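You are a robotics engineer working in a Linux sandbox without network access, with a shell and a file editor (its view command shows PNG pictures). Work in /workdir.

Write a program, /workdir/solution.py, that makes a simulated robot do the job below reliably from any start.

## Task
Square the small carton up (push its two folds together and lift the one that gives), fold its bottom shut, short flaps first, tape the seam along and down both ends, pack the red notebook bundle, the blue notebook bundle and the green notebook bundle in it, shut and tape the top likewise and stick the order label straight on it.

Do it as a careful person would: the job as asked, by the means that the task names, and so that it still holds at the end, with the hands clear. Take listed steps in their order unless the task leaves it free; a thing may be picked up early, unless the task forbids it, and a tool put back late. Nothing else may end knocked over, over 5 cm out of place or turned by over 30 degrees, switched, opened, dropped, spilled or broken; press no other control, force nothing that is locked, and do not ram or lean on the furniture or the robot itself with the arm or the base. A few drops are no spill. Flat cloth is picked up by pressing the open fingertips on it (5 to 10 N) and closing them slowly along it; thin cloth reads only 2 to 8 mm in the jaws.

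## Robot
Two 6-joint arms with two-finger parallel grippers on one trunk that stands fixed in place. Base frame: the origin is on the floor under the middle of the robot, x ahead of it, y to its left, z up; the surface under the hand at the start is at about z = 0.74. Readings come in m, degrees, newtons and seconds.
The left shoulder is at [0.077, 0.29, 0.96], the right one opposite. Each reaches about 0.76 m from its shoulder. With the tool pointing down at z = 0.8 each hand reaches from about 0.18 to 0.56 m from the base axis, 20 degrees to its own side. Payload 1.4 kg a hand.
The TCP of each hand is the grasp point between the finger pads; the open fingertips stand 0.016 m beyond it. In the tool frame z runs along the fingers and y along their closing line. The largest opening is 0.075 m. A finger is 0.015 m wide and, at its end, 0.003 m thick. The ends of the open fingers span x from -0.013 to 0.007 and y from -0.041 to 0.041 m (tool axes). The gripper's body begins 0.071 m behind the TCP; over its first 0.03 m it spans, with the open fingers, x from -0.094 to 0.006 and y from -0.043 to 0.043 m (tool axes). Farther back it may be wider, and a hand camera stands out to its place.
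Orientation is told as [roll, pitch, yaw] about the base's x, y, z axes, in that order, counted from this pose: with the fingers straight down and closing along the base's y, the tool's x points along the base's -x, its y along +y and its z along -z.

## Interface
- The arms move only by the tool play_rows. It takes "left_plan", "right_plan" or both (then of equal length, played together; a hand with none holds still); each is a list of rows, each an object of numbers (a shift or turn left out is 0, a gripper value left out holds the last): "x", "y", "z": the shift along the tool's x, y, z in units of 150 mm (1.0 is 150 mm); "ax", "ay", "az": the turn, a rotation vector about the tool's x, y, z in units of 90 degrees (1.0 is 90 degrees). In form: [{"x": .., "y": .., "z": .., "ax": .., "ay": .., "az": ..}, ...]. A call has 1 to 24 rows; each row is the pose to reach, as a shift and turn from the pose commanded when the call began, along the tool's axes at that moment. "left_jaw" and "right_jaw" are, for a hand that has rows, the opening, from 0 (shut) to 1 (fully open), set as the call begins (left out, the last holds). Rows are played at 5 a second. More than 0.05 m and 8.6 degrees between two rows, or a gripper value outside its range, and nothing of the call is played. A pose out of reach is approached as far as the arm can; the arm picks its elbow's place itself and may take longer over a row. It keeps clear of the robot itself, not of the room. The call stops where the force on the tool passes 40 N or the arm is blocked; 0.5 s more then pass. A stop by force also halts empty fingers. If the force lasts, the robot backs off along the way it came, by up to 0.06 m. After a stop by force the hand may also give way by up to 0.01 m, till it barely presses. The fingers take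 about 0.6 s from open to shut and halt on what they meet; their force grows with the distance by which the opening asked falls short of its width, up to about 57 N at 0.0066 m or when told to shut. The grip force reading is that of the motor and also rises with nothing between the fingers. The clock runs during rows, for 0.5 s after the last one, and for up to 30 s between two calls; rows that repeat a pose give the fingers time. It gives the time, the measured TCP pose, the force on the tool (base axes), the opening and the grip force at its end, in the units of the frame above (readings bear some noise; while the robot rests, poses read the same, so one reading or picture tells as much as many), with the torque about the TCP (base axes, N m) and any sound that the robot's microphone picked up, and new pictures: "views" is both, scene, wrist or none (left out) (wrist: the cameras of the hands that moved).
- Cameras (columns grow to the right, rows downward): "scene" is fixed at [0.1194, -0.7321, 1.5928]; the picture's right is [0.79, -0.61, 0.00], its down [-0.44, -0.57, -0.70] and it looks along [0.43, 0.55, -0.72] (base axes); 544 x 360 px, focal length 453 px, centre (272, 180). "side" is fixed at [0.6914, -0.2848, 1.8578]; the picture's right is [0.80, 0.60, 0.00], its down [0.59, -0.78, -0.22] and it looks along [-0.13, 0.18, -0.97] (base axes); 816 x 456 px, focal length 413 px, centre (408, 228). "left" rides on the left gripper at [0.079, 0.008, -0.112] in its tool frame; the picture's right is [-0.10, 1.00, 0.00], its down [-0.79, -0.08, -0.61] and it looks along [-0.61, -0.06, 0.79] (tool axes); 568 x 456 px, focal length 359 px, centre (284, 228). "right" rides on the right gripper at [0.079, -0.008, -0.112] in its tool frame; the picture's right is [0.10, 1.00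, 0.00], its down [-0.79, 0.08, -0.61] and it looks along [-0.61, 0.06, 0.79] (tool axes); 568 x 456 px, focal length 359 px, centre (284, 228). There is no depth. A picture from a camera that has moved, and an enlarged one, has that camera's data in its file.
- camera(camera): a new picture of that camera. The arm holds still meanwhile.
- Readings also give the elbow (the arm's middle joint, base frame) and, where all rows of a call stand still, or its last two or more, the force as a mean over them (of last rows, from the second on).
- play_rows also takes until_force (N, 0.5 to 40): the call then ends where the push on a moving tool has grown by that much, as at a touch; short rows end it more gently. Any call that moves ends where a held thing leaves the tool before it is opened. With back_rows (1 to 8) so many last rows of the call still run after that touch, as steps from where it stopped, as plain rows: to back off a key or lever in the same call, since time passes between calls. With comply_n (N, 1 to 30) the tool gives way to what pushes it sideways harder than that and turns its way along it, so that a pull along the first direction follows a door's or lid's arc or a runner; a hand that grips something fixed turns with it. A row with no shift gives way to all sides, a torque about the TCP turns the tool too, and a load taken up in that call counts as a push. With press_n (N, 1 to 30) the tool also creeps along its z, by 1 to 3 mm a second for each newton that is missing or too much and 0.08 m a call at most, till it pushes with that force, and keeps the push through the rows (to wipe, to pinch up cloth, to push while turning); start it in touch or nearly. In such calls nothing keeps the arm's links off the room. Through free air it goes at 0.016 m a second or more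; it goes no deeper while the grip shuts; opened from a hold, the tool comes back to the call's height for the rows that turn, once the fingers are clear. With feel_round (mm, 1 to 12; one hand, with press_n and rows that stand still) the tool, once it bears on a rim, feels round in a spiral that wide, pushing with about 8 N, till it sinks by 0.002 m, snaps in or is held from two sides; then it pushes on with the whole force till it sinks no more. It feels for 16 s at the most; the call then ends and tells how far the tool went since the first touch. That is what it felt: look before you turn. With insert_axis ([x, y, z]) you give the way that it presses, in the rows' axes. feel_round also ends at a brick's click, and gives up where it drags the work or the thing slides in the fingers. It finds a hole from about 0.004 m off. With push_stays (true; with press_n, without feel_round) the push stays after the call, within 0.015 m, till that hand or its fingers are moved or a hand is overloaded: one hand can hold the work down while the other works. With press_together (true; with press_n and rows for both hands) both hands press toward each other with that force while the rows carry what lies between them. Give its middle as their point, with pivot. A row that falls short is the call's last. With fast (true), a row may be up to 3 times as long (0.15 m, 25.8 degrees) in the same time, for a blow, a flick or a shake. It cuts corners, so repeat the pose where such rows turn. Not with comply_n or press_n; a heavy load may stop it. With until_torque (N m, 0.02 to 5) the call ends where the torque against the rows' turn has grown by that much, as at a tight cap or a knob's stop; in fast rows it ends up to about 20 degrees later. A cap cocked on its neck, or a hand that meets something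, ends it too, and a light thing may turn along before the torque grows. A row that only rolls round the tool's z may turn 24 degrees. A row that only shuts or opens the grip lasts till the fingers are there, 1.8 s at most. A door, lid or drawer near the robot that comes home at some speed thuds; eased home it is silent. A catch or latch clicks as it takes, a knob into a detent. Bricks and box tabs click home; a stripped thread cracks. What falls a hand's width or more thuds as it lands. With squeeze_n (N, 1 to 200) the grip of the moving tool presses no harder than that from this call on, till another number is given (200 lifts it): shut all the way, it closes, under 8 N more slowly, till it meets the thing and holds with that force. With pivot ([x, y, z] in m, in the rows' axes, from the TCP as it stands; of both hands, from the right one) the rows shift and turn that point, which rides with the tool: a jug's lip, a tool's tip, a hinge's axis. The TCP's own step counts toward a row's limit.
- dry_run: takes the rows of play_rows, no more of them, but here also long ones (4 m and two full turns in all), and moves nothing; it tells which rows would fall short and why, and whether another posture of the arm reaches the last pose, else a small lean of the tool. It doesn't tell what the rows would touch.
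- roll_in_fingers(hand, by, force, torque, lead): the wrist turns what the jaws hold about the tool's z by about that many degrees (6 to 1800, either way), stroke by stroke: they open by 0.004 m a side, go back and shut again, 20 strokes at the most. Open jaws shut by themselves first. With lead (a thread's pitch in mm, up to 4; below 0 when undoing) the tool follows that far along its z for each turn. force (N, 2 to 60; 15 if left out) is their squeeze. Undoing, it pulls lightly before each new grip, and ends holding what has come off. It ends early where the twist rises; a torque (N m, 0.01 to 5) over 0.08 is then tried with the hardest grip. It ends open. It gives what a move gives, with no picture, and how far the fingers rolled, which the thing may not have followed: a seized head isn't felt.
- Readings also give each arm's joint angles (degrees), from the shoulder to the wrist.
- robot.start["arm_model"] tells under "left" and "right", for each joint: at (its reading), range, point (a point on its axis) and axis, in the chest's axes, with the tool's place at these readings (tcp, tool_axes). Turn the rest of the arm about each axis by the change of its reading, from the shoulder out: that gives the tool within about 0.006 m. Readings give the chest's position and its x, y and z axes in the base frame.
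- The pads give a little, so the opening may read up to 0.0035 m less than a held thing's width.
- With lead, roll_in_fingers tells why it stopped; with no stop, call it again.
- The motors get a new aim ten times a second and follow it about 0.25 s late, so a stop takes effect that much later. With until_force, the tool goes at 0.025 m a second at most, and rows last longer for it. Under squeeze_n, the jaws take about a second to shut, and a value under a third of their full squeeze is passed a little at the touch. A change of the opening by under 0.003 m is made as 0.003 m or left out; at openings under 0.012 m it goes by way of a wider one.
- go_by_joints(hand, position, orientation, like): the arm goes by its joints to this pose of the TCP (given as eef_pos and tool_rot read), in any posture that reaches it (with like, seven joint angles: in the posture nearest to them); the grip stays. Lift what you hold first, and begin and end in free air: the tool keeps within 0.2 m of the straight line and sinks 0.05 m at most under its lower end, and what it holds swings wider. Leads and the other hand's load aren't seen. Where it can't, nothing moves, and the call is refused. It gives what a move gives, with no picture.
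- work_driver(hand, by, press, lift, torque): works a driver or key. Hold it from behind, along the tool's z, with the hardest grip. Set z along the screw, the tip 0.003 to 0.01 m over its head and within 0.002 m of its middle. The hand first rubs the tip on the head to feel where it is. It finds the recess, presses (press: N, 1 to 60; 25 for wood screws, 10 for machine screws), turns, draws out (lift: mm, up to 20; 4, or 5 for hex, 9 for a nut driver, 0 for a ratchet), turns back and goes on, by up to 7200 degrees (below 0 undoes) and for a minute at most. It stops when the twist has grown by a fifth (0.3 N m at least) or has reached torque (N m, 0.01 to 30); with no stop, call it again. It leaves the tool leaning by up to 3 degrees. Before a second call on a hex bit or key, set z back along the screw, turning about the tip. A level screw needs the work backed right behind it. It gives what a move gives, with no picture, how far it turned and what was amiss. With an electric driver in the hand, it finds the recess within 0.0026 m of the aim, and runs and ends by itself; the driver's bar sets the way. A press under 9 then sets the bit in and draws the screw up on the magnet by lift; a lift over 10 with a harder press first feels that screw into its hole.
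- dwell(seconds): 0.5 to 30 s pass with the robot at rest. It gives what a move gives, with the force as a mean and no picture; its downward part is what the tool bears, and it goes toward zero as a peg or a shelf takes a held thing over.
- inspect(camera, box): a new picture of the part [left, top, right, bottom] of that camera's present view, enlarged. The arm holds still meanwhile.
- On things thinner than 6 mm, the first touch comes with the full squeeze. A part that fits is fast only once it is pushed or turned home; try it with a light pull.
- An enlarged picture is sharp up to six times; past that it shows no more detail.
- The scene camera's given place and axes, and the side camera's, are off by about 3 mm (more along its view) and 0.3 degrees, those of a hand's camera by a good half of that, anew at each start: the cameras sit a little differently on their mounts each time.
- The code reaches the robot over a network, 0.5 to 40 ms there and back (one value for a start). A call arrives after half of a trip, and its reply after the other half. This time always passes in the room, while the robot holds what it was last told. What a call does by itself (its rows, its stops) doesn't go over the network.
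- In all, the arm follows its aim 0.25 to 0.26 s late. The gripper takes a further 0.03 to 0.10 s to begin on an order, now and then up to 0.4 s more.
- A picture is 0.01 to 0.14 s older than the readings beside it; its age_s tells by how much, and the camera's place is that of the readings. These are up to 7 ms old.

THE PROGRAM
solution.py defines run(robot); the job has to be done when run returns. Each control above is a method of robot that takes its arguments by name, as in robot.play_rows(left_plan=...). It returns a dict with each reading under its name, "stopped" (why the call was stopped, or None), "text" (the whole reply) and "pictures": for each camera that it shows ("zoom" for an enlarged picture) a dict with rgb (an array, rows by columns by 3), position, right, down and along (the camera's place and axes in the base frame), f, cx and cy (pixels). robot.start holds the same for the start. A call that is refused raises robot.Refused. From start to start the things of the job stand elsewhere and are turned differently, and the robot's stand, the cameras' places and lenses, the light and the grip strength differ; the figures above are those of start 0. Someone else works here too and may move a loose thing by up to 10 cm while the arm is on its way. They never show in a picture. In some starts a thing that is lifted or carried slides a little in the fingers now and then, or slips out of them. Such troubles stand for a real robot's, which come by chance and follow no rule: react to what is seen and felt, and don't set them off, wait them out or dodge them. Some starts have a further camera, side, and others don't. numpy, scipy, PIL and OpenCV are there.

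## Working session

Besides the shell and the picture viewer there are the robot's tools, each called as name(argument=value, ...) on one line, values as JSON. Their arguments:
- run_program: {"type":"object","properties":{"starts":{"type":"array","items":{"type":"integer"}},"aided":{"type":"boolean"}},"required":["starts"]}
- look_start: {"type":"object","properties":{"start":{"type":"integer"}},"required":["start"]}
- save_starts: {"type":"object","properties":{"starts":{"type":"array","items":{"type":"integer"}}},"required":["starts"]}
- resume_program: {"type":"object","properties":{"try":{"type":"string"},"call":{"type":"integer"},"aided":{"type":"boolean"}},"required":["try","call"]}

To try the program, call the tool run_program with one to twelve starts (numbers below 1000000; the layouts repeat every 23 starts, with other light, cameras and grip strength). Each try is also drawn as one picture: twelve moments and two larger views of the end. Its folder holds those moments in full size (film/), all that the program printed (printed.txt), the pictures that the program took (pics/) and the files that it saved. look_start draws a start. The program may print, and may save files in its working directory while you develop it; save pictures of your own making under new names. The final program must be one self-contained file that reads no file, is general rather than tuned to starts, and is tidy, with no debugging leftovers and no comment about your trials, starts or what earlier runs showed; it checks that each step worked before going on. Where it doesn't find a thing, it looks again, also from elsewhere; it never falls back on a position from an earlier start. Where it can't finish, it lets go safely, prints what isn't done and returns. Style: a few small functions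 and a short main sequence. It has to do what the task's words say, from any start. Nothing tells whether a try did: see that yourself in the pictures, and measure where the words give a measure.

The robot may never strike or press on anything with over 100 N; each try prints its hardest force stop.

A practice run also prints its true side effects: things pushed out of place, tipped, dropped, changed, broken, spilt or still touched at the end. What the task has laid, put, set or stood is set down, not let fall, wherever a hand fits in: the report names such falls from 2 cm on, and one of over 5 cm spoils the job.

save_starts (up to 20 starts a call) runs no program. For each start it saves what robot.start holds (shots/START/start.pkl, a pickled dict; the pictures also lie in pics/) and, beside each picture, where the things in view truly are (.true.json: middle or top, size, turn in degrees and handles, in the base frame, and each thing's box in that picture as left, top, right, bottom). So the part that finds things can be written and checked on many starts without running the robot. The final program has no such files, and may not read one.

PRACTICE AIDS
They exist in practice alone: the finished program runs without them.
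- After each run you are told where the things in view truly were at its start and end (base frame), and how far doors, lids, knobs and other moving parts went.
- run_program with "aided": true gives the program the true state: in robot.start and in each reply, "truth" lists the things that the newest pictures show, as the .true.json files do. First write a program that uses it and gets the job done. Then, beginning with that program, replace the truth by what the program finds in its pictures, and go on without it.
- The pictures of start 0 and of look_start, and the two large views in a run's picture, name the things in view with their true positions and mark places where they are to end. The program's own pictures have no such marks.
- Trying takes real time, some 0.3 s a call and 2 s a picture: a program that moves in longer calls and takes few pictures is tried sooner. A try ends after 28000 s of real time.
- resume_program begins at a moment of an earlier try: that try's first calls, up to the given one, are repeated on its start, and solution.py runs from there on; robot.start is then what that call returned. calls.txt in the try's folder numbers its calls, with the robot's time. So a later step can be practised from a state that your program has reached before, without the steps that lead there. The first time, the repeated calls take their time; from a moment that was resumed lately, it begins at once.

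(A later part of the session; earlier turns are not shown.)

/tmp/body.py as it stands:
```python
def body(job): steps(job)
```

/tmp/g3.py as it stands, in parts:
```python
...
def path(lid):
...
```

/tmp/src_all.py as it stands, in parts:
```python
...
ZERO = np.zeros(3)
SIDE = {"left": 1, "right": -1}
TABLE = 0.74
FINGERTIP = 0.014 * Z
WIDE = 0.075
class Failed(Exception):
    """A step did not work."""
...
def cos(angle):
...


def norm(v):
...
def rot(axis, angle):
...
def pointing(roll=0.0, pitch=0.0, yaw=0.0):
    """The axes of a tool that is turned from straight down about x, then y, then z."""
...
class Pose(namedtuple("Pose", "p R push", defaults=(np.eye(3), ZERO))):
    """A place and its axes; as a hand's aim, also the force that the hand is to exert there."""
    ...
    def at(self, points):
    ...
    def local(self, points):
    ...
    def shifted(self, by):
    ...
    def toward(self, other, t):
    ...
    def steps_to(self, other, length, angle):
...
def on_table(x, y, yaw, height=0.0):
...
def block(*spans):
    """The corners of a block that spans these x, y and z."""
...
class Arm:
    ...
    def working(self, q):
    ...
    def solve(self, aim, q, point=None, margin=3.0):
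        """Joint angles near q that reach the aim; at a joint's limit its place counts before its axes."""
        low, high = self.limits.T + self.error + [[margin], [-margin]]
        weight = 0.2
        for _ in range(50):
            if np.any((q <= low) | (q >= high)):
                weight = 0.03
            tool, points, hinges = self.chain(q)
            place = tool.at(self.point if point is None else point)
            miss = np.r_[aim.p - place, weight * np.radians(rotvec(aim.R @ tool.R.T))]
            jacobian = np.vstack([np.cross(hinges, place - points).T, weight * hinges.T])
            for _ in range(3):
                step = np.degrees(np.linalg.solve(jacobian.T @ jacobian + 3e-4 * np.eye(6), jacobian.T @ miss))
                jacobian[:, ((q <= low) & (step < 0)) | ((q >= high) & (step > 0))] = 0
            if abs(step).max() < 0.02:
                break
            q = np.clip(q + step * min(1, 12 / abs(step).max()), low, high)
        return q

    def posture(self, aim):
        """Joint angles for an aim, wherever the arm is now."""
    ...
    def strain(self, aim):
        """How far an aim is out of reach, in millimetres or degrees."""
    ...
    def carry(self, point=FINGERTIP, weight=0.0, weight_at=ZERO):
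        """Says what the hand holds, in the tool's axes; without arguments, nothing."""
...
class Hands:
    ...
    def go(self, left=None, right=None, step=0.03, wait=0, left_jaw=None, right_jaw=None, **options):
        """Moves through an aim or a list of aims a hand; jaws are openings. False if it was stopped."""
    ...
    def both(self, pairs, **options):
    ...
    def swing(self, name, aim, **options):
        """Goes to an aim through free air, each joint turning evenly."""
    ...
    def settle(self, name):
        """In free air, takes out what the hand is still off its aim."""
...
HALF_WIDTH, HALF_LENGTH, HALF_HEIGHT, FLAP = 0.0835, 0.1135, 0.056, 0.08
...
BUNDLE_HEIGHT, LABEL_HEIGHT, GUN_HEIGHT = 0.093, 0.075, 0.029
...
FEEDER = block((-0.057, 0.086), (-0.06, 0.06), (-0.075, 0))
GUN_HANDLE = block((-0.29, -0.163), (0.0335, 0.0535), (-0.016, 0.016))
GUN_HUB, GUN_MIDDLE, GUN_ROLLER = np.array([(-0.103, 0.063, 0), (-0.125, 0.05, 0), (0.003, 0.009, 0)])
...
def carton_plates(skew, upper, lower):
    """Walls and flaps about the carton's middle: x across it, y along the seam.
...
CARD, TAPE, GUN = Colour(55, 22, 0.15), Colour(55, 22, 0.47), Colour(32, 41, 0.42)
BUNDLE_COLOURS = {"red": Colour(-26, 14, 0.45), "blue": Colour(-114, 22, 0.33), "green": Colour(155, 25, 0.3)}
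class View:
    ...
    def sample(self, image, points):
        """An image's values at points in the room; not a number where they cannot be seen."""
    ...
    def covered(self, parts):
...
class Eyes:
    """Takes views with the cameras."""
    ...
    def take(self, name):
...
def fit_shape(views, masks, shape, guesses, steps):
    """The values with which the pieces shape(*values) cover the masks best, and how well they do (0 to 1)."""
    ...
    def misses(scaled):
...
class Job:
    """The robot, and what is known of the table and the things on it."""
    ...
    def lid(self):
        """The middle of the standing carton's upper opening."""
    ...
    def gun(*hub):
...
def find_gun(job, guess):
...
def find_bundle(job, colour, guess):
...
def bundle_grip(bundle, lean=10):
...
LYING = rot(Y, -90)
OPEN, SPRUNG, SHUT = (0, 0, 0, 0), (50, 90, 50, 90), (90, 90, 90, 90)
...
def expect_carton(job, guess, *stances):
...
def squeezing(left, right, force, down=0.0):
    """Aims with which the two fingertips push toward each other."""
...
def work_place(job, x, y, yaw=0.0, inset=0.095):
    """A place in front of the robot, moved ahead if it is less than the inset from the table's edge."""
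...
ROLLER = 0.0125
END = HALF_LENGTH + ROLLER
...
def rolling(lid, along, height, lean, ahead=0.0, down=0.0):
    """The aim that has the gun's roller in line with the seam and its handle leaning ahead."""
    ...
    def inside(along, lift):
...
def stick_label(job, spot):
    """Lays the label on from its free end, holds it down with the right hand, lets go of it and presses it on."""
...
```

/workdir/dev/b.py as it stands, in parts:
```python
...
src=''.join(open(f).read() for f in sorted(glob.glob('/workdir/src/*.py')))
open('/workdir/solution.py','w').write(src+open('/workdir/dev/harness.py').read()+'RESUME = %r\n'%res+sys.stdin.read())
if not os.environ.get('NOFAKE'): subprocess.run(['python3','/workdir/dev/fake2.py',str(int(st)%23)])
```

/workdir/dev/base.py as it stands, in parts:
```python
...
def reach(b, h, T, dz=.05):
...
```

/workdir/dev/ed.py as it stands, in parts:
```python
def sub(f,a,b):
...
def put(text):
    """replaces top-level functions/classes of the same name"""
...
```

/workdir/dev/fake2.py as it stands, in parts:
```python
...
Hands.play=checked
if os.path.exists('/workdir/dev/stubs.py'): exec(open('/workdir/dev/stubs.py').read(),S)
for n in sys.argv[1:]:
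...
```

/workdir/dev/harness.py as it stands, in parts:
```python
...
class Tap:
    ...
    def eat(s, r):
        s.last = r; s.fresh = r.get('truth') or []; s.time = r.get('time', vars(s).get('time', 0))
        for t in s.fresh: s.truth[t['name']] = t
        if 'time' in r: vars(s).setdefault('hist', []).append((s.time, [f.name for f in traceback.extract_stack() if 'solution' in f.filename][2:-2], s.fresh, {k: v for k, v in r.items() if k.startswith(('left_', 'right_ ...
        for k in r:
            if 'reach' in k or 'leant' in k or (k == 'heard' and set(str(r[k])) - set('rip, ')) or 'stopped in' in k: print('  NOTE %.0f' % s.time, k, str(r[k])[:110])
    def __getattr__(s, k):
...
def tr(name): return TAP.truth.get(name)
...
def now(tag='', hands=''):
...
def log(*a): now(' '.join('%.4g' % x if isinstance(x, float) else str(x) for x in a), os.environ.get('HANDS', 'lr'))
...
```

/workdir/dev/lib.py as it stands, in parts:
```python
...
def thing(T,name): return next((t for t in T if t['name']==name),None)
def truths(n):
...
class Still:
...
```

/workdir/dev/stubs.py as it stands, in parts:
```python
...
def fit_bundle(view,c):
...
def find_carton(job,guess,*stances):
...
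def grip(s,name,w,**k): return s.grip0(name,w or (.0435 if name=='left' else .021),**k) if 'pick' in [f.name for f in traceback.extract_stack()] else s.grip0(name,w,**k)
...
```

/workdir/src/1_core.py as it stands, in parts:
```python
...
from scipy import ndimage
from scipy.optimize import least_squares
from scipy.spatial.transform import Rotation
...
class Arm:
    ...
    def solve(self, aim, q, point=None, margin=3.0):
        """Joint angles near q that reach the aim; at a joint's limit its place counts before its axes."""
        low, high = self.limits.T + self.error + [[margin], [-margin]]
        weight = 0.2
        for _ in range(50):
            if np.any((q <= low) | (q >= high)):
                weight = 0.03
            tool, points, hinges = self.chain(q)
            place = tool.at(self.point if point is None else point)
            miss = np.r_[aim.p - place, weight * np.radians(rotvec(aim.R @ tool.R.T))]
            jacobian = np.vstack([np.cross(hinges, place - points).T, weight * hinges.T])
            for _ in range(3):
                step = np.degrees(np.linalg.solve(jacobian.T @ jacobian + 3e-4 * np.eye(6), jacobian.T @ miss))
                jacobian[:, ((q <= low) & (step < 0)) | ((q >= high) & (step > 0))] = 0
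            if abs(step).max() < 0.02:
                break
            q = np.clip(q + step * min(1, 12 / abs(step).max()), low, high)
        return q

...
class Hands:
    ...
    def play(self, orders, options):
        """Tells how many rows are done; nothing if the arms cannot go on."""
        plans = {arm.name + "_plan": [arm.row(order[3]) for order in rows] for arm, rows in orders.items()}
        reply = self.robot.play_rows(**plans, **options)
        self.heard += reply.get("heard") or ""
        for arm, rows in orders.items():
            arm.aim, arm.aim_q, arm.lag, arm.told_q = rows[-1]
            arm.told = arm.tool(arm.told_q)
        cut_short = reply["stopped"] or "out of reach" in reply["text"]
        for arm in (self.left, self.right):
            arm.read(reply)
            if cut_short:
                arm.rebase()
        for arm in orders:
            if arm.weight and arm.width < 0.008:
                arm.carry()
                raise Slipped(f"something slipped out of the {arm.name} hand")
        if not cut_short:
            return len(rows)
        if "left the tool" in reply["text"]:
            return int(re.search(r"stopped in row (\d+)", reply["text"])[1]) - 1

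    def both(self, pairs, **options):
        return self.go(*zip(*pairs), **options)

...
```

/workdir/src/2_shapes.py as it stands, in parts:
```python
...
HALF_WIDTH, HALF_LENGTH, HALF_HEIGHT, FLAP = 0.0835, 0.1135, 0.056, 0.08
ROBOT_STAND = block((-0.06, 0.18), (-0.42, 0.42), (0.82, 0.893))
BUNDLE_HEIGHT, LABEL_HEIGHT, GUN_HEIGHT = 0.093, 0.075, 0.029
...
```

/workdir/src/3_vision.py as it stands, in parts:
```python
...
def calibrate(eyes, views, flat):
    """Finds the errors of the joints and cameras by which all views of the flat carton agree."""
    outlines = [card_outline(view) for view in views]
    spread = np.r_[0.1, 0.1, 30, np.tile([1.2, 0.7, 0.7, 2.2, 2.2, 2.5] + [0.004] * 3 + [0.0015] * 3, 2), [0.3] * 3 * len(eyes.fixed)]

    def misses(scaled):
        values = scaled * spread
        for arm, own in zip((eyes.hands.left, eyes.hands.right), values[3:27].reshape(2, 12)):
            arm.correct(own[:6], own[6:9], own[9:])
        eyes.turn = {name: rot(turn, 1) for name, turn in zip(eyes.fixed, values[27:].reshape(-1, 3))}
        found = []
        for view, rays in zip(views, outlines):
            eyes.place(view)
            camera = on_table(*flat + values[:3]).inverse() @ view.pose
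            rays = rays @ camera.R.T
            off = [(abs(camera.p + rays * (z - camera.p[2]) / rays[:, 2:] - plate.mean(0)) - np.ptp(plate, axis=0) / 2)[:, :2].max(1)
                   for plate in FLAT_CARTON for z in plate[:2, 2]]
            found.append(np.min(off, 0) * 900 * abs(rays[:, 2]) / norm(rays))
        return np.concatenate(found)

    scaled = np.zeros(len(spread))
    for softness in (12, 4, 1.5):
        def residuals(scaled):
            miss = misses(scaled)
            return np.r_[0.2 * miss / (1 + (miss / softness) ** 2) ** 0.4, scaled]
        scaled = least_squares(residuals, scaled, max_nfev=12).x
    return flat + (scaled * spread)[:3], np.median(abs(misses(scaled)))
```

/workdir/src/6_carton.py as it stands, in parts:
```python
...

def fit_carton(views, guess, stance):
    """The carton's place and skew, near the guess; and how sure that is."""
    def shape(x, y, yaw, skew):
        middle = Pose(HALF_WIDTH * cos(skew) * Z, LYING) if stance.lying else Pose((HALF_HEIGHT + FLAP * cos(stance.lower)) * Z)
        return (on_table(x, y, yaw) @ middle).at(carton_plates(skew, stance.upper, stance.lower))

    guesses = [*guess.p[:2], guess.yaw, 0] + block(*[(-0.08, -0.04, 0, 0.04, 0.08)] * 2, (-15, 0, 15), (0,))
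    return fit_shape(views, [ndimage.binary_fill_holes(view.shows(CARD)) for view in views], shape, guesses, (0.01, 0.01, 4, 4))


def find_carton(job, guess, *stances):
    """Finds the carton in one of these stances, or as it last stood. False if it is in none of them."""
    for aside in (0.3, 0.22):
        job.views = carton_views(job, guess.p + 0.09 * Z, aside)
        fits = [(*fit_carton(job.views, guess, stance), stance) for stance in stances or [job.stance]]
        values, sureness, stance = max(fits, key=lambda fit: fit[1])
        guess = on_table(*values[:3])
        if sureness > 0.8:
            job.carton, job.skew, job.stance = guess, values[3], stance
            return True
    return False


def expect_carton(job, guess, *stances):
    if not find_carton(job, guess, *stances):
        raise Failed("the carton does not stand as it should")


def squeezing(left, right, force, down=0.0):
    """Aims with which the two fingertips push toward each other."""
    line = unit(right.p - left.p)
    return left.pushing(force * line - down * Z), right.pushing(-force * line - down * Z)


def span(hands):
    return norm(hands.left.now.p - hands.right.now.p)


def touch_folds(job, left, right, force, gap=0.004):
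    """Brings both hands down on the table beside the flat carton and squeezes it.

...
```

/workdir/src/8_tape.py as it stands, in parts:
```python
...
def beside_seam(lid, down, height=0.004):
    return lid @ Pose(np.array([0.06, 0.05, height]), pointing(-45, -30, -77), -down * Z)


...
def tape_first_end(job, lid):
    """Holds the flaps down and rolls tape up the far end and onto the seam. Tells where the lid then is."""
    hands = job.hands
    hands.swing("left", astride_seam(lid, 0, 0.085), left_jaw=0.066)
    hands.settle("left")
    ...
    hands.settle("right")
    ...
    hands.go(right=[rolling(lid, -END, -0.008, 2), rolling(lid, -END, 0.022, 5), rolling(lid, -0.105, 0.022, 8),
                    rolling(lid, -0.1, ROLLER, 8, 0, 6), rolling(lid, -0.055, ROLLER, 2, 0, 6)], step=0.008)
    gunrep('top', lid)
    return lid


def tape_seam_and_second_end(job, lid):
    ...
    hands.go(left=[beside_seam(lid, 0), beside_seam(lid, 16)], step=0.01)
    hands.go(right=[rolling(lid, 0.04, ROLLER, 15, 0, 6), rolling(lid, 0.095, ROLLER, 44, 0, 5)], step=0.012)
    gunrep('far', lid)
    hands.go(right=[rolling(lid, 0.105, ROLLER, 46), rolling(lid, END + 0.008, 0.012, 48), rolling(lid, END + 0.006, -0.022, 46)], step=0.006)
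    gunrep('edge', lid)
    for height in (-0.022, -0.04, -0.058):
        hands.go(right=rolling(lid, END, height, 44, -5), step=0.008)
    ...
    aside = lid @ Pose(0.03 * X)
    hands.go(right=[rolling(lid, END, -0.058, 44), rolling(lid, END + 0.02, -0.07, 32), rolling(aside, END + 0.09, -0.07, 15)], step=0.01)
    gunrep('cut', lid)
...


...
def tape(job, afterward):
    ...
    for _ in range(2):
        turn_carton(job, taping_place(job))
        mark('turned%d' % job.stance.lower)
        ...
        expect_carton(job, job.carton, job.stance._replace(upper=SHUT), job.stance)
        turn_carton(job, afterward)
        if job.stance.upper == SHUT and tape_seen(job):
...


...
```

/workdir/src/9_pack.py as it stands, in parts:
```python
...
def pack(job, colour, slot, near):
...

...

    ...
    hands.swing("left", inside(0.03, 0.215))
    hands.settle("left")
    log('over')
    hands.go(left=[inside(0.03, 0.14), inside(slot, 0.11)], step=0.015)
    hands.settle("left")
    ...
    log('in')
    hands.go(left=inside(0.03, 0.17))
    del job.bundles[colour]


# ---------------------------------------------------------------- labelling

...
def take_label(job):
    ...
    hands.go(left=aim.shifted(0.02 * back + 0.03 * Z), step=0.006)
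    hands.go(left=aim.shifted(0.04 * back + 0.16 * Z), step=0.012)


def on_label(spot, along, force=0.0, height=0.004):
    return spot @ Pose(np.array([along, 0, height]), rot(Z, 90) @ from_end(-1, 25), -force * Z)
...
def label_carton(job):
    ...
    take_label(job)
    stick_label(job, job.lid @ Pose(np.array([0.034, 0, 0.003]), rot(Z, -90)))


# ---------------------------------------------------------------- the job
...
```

```bash
cd /workdir && cat > /tmp/e.py <<'E'
import sys; sys.path.insert(0,'dev')
from ed import *
sub(1,'''        if not cut_short:
            return len(rows)
        if "left the tool" in reply["text"]:
            return int(re.search(r"stopped in row (\\d+)", reply["text"])[1]) - 1
''','''        if not cut_short:
            return len(rows)
        if "left the tool" in reply["text"]:
            return int(re.search(r"stopped in row (\\d+)", reply["text"])[1]) - 1
        if short and "stopped in row" not in reply["text"]:
            return int(short[1])
''')
sub(1,'''        cut_short = reply["stopped"] or "out of reach" in reply["text"]
''','''        short = re.search(r"out of reach.*?rows? (\\d+)", reply["text"])
        cut_short = reply["stopped"] or short
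''')
put('''
def fit_carton(views, guess, stance):
    """The carton's place and skew, near the guess; and how sure that is."""
    def middle(x, y, yaw, skew):
        return on_table(x, y, yaw) @ (Pose(HALF_WIDTH * cos(skew) * Z, LYING) if stance.lying else
                                      Pose((HALF_HEIGHT + FLAP * cos(stance.lower)) * Z))

    def shape(*values):
        return middle(*values).at(carton_plates(values[3], stance.upper, stance.lower))

    guesses = [*guess.p[:2], guess.yaw, 0] + block(*[(-0.08, -0.04, 0, 0.04, 0.08)] * 2, (-15, 0, 15), (0,))
    masks = [ndimage.binary_fill_holes(view.shows(CARD)) for view in views]
    values, sureness = fit_shape(views, masks, shape, guesses, (0.01, 0.01, 4, 4))
    for _ in range(2 if stance.upper == OPEN else 0):
        filled = [mask | (view.covered([middle(*values).at(MOUTH)]) > 0) for view, mask in zip(views, masks)]
        values, sureness = fit_shape(views, filled, shape, [values], (0.004, 0.004, 2, 2))
    return values, sureness


def turn_carton(job, goal):
    """Slides the carton to the goal, with its end walls between two fingertips."""
    hands, start = job.hands, job.carton

    def held(t, force=0.0, gap=0.004, rise=0.0):
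        place = start.toward(goal, t).shifted((job.lid.p[2] - TABLE - 0.028 + rise) * Z)
        return squeezing(place @ Pose((HALF_LENGTH + gap) * Y, pointing(-32, -18)),
                         place @ Pose(-(HALF_LENGTH + gap) * Y, pointing(29, -22 - 0.6 * place.yaw)), force)

    for name, aim in zip(SIDE, held(0, 0, 0.04, 0.11)):
        hands.swing(name, aim, **{name + "_jaw": 0})
    hands.go(*held(0, 0, 0.025))
    for name in SIDE:
        hands.settle(name)
    hands.both([held(0)] + [held(t, 5 if job.bundles else 10) for t in np.linspace(0, 1, 9)], step=0.01)
    log('turned')
    hands.both([held(1), held(1, 0, 0.025), held(1, 0, 0.04, 0.11)], step=0.015)
    expect_carton(job, goal)


def move_carton(job, goal):
    for _ in range(3):
        if job.carton.steps_to(goal, 0.025, 6) < 1:
            return
        turn_carton(job, goal)
    if job.carton.steps_to(goal, 0.05, 12) > 1:
        raise Failed("the carton would not slide")


def taping_place(job):
    """Where the right hand can roll the gun along the whole seam, clear of the label feeder."""
    place = work_place(job, 0.47, -0.125, 52)
    return place.shifted(1.3 * min(0, place.local(job.label.at(FEEDER))[:, 0].min() - 0.1) * Y)


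def pick(job, name, aim, width, opening, still_there):
    """Comes down on a thing and grips it. False, with the hand up again, if it has gone or is not in the jaws."""
    hands, above = job.hands, aim.shifted(0.12 * Z)
    hands.swing(name, above, **{name + "_jaw": opening})
    hands.go(**{name: aim.shifted(0.05 * Z)})
    hands.settle(name)
    if still_there(job.eyes.take(name)):
        hands.go(**{name: aim})
        if norm(hands[name].now.p - aim.p) < 0.013:
            hands.settle(name)
            if abs(hands.grip(name, 0) - width) < 0.006:
                return True
            hands.grip(name, opening)
    log('missed', hands[name].width)
    hands.go(**{name: above})
    return False


def take_gun(job, near, grip):
    """Lifts the gun off the table."""
    def still_there(view):
        handle = job.gun.at([GUN_HANDLE.mean(0) + [x, 0, 0.016] for x in np.linspace(-0.045, 0.045, 20)])
        shown = view.sample(view.shows(GUN), handle)
        log('handle', np.sum(shown > 0.5), np.sum(shown < 0.5))
        return np.sum(shown < 0.5) < 5

    arm = job.hands.right
    for _ in range(4):
        near = find_gun(job, near).at(GUN_MIDDLE)
        if pick(job, "right", job.gun @ grip, 0.021, WIDE, still_there):
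            arm.carry(weight=4.0, weight_at=FINGERTIP + grip.local(GUN_MIDDLE))
            return job.hands.go(right=arm.aim.shifted(0.035 * Z))
    raise Failed("the tape gun could not be gripped")


def take_bundle(job, colour, near):
    """Grips a bundle across its top, the way round that suits the arm."""
    def still_there(view):
        place, sureness = fit_bundle(view, colour)
        log('there', bundle.local(on_table(*place, BUNDLE_HEIGHT).p), sureness)
        return sureness > 0.4 and norm(place[:2] - bundle.p[:2]) < 0.012

    arm = job.hands.left
    for _ in range(4):
        bundle = find_bundle(job, colour, near)
        aim = min((bundle_grip(bundle @ Pose(ZERO, rot(Z, turn))) for turn in (0, 180)),
                  key=lambda aim: arm.strain(aim) + 0.02 * abs(arm.posture(aim)[5]))
        if pick(job, "left", aim, 0.0435, 0.07, still_there):
            return arm.carry(weight=3.5, weight_at=0.035 * Z)
        near = bundle.p
    raise Failed(f"the {colour} bundle could not be gripped")
''')
sub(2,'ROBOT_STAND =','MOUTH = block((-0.076, 0.076), (-0.106, 0.106), (HALF_HEIGHT + FLAP - 0.006,))\nROBOT_STAND =')
sub(8,'turn_carton(job, taping','move_carton(job, taping'); sub(8,'turn_carton(job, afterward','move_carton(job, afterward')
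sub(8,'pointing(-45, -30, -77)','pointing(-55, -35, -82)')
sub(8,'rolling(lid, -0.1, ROLLER, 8, 0, 6), rolling(lid, -0.055, ROLLER, 2, 0, 6)','rolling(lid, -0.1, ROLLER, 8, 0, 7), rolling(lid, -0.06, ROLLER, 2, 2, 7)')
sub(8,'rolling(lid, 0.04, ROLLER, 15, 0, 6), rolling(lid, 0.095, ROLLER, 44, 0, 5)','rolling(lid, 0.04, ROLLER, 15, 1.5, 7), rolling(lid, 0.098, ROLLER, 40, 0.5, 7.5)')
sub(8,'rolling(lid, 0.105, ROLLER, 46), rolling(lid, END + 0.008, 0.012, 48), rolling(lid, END + 0.006, -0.022, 46)','rolling(lid, 0.105, ROLLER, 42), rolling(lid, END + 0.008, 0.012, 46), rolling(lid, END + 0.006, -0.025, 46)')
sub(8,'(-0.022, -0.04, -0.058)','(-0.026, -0.046, -0.066)')
sub(8,'rolling(lid, END, -0.058, 44)','rolling(lid, END, -0.066, 44)')
sub(3,'np.median(abs(misses(scaled)))','np.percentile(abs(misses(scaled)), (50, 80, 90))')
sub(9,'''    hands.go(left=inside(0.03, 0.17))
''','''    hands.go(left=inside(0.03, 0.17))
    view = job.eyes.take("left")
    patches = blobs(view, view.shows(BUNDLE_COLOURS[colour]), BUNDLE_HEIGHT + 0.008)
    log('packed', np.sort(norm(patches - job.carton.at(slot * Y)[:2]))[:3], fit_bundle(view, colour))
''')
sub(9,'''    stick_label(job, job.lid @ Pose(np.array([0.034, 0, 0.003]), rot(Z, -90)))
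''','''    stick_label(job, job.lid @ Pose(np.array([0.034, 0, 0.003]), rot(Z, -90)))
    find_carton(job, job.carton)
''')
sub(9,'''    hands.go(left=aim.shifted(0.04 * back + 0.16 * Z), step=0.012)
''','''    hands.go(left=aim.shifted(0.04 * back + 0.16 * Z), step=0.012)
    job.eyes.take("left")
    log('label', hands.left.width, tr('order label'))
''')
sub(9,'''        hands.settle("left")
    hands.grip("left", 0)''','''        hands.settle("left")
        job.eyes.take("left")
    hands.grip("left", 0)''')
sub('dev/harness.py','k, str(r[k])[:110]',"k[:24], str(r[k])[:150], r.get('stopped')")
open('dev/stubs.py','a').write('''pick0=pick
def pick(job,name,aim,width,opening,still): return pick0(job,name,aim,width,opening,lambda v:True)
class NoView:
    def shows(s,c): pass
Eyes.take=lambda s,n:NoView()
def blobs(*a): return JOB.carton.at([(0,y,0) for y in (-.052,0,.056)])[:,:2]
''')
E
python3 /tmp/e.py; START=14 python3 dev/b.py < /tmp/body.py | grep -E 'fake|tape|label|CRASH'; python3 dev/fake2.py 9 13| grep -E 'fake|tape|label|CRASH'
```

```text
fake 14 t=459 FAILED Failed('the left hand cannot reach [ 0.43 -0.03  0.97]') ['steps', 'pack_bundles', 'despite_slips', 'pack', 'go', 'orders'] 253
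    relaxed right tape_bottom>tape>move_carton>turn_carton 14.8 [1155] [ -6.  57.  24.  75.  30. -53.]
    relaxed right tape_bottom>tape>move_carton>turn_carton>expect_carton>carton_views>look 9.72 [515] [ -7.  56.  24.  76.  30. -53.]
fake 9 t=841
    relaxed right tape_bottom>tape>move_carton>turn_carton 15.7 [1155] [-10.  56.  24.  81.  29. -59.]
    relaxed right tape_bottom>tape>move_carton>turn_carton>expect_carton>carton_views>look 10.3 [515] [-11.  56.  24.  82.  30. -59.]
    relaxed left tape_bottom>tape>tape_first_end 5.31 [1345] [50. 56. 24. 63. 96. 10.]
    relaxed right tape_bottom>tape>tape_seam_and_second_end 5.3 [1375] [-24.  42.  24.  68.  25. -45.]
    relaxed right tape_top>tape>move_carton>turn_carton 9.87 [1155] [-10.  65.  24.  83.  31. -68.]
    relaxed right tape_top>tape>move_carton>turn_carton>expect_carton>carton_views>look 4.72 [515] [-10.  64.  24.  84.  32. -67.]
    feeder left label_carton>take_label 9.76 [1476] 
    relaxed right label_carton>stick_label 7.63 [1514] [ -19.   33.   68.   85.   70. -115.]
    relaxed right label_carton>carton_views>look 4.36 [515] [ -20.   32.   68.   85.   70. -115.]
fake 13 t=852
    relaxed right tape_bottom>tape>move_carton>turn_carton 14.3 [1155] [ -8.  57.  24.  80.  30. -57.]
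    relaxed right tape_bottom>tape>move_carton>turn_carton>expect_carton>carton_views>look 9.34 [515] [ -8.  56.  24.  81.  30. -57.]
    relaxed right tape_top>tape>move_carton>turn_carton 8.39 [1155] [ -7.  65.  24.  82.  31. -65.]
    feeder left label_carton>take_label 9.76 [1476] 
    relaxed right label_carton>stick_label 6.58 [1514] [ -18.   33.   68.   85.   70. -115.]
```

```bash
cd /workdir && cat > /tmp/g5.py <<'E'
import sys; sys.path.insert(0,'/workdir/dev')
from lib import *
job=Job(Still(start(14))); job.near_edge=.235
for n in range(23):
    t=thing(truths(n),'order label'); job.label=on_table(*t['centre'][:2],t['yaw']+90,.075); print(n,np.round(t['centre'][:2],2),int(t['yaw']+90),taping_place(job).p[:2],end=' | ' if n%3<2 else '\n')
a=job.hands.left
for x in (.37,.435):
  for y,z in ((-.005,.215),(-.005,.14),(-.033,.11),(-.087,.11),(-.087,0)):
    aim=bundle_grip(on_table(x,y,0,.101+z)); q=a.posture(aim); print(x,y,z,q.round(),(a.working(q).p-aim.p),round(a.strain(aim)))
E
python3 /tmp/g5.py
```

```text
0 [0.61 0.07] -23 [ 0.47  -0.125] | 1 [0.56 0.1 ] 19 [ 0.47  -0.125] | 2 [0.59 0.1 ] 0 [ 0.47  -0.125]
3 [0.58 0.16] 35 [ 0.47  -0.125] | 4 [0.64 0.1 ] 0 [ 0.47  -0.125] | 5 [0.55 0.05] 18 [ 0.47  -0.125]
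6 [0.59 0.1 ] 0 [ 0.47  -0.125] | 7 [0.67 0.2 ] -5 [ 0.47  -0.125] | 8 [0.66 0.2 ] 10 [ 0.47  -0.125]
9 [ 0.62 -0.05] 12 [ 0.47  -0.162] | 10 [0.63 0.19] -15 [ 0.47  -0.125] | 11 [0.54 0.21] -25 [ 0.47  -0.125]
12 [0.64 0.09] 7 [ 0.47  -0.125] | 13 [ 0.59 -0.01] 27 [ 0.47 -0.14] | 14 [0.78 0.13] -22 [ 0.47  -0.125]
15 [0.59 0.05] 0 [ 0.47  -0.125] | 16 [0.59 0.07] 6 [ 0.47  -0.125] | 17 [0.67 0.02] 17 [ 0.47  -0.125]
18 [0.62 0.21] -8 [ 0.47  -0.125] | 19 [0.57 0.16] 6 [ 0.47  -0.125] | 20 [0.64 0.15] 0 [ 0.47  -0.125]
21 [0.63 0.19] -8 [ 0.47  -0.125] | 22 [0.63 0.04] -11 [ 0.47  -0.125] | 0.37 -0.005 0.215 [44. 32. 47. 85. 97. 43.] [-0.  0. -0.] 8
0.37 -0.005 0.14 [44. 37. 56. 79. 97. 44.] [-0.  0. -0.] 0
0.37 -0.033 0.11 [47. 42. 55. 76. 97. 46.] [-0.  0. -0.] 0
0.37 -0.087 0.11 [51. 55. 31. 85. 98. 51.] [-0.  0. -0.] 2
0.37 -0.087 0 [51. 56. 55. 63. 98. 51.] [-0.  0. -0.] 0
0.435 -0.005 0.215 [39. 42. 32. 85. 96. 38.] [-0.     0.    -0.001] 13
0.435 -0.005 0.14 [39. 50. 34. 85. 96. 38.] [-0.  0. -0.] 3
0.435 -0.033 0.11 [41. 57. 27. 85. 97. 41.] [-0.  0. -0.] 3
0.435 -0.087 0.11 [46. 60. 24. 79. 97. 45.] [-0.  0. -0.] 10
0.435 -0.087 0 [46. 72. 24. 75. 97. 45.] [-0.  0. -0.] 2
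```

```bash
cd /workdir && cat > /tmp/g6.py <<'E'
import sys; sys.path.insert(0,'/workdir/dev')
from lib import *
import time
job=Job(Still(start(14))); a=job.hands.left
rng=np.random.default_rng(0); bad=0; t=time.time(); W=[]
for k in range(150):
    x=rng.uniform(.42,.45)
    A,B=(bundle_grip(on_table(x,y,0,.101+z)) for y,z in ((-.087,.12),(-.005,.17))); q=a.posture(A)
    for s in np.linspace(0,1,5)[1:]:
        aim=A.toward(B,s); q0=q; q=a.solve(aim,q); W.append(norm(a.working(q).p-aim.p))
        if W[-1]>.004:
            bad+=1
            if bad<4: print(round(x,3),s,q0.round(),q.round(),a.working(q).p-aim.p)
print(bad,max(W),time.time()-t)
E
python3 /tmp/g6.py; python3 - <<'E'
import sys; sys.path.insert(0,'/workdir/dev')
from ed import *
sub(1,'''        for _ in range(50):
            if np.any''','''        for largest in np.geomspace(14, 0.3, 50):
            if np.any''')
sub(1,'min(1, 12 / abs(step).max())','min(1, largest / abs(step).max())')
E
python3 /tmp/g6.py
```

```text
0.439 0.75 [42. 55. 24. 85. 97. 42.] [40. 53. 24. 85. 94. 30.] [ 0.005 -0.004 -0.   ]
0.421 0.5 [45. 56. 24. 85. 97. 45.] [43. 55. 24. 85. 94. 32.] [ 0.005 -0.005 -0.   ]
0.42 0.5 [45. 56. 24. 85. 97. 45.] [43. 55. 24. 85. 94. 32.] [ 0.005 -0.005 -0.   ]
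129 0.01290672898581614 1.939661979675293
0.439 0.75 [42. 55. 24. 85. 97. 42.] [40. 53. 24. 85. 94. 30.] [ 0.005 -0.004 -0.   ]
0.421 0.5 [45. 56. 24. 85. 97. 45.] [43. 55. 24. 85. 94. 32.] [ 0.005 -0.005 -0.   ]
0.42 0.5 [45. 56. 24. 85. 97. 45.] [43. 55. 24. 85. 94. 32.] [ 0.005 -0.005 -0.   ]
129 0.012906728985816124 2.1083004474639893
```

```bash
cd /workdir && python3 - <<'E'
import sys; sys.path.insert(0,'/workdir/dev')
from ed import *
sub(1,'''        for largest in np.geomspace(14, 0.3, 50):
            if np.any((q <= low) | (q >= high)):''','''        for _ in range(50):
            if np.any((q < low + 0.01) | (q > high - 0.01)):''')
sub(1,'''            for _ in range(3):
                step = np.degrees(np.linalg.solve(jacobian.T @ jacobian + 3e-4 * np.eye(6), jacobian.T @ miss))
                jacobian[:, ((q <= low) & (step < 0)) | ((q >= high) & (step > 0))] = 0
''','''            step = lsq_linear(np.vstack([jacobian, 0.017 * np.eye(6)]), np.degrees(np.r_[miss, np.zeros(6)]),
                              (low - q, high - q), method="bvls").x
''')
sub(1,'np.clip(q + step * min(1, largest / abs(step).max()), low, high)','q + step * min(1, 12 / abs(step).max())')
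sub(1,'import least_squares','import least_squares, lsq_linear')
E
python3 /tmp/g6.py; START=14 python3 dev/b.py < /tmp/body.py | grep -E 'fake|pack|label|CRASH'; python3 dev/fake2.py 2
```

```text
0 0.0007515065201664861 2.1732208728790283
fake 14 t=812
    relaxed left pack_bundles>pack 10.8 [1442] [18. 41. 33. 85. 92. 12.]
    relaxed left pack_bundles>pack>set_down 11.4 [827] [46. 58. 24. 79. 97. 45.]
    feeder left label_carton>take_label 9.75 [1475] 
    relaxed right label_carton>stick_label 6.36 [1513] [  -5.   44.   51.   85.   66. -104.]
fake 2 t=823
    relaxed right square_up>open_flat>bend_past_square 6.22 [1076] [-37.  33.  70.  85.  47. -17.]
    relaxed right stand_upside_down>tip_over>roll_carton 8.26 [1105] [-16.  25.  75.  85.  57. -14.]
    relaxed right stand_upside_down>tip_over>expect_carton>carton_views>look 4.12 [514] [-16.  23.  76.  85.  58. -16.]
    relaxed right shut_flaps>fold_long_flaps 4.64 [1282] [ -10.   18.  120.   22.    8. -115.]
    relaxed right tape_bottom>tape>move_carton>turn_carton 13.3 [1154] [ -6.  57.  24.  78.  30. -55.]
    relaxed right tape_bottom>tape>move_carton>turn_carton>expect_carton>carton_views>look 8.72 [514] [ -7.  56.  24.  80.  31. -55.]
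    relaxed right stand_upright>tip_over>roll_carton 4.2 [1095] [-21.  57.  48.  85.  57. -23.]
    relaxed left pack_bundles>pack 8.87 [1442] [  3.  31.  51.  85.  82. -59.]
    relaxed right tape_top>tape>move_carton>turn_carton 7.48 [1154] [ -6.  65.  24.  81.  31. -64.]
    feeder left label_carton>take_label 9.76 [1475] 
```

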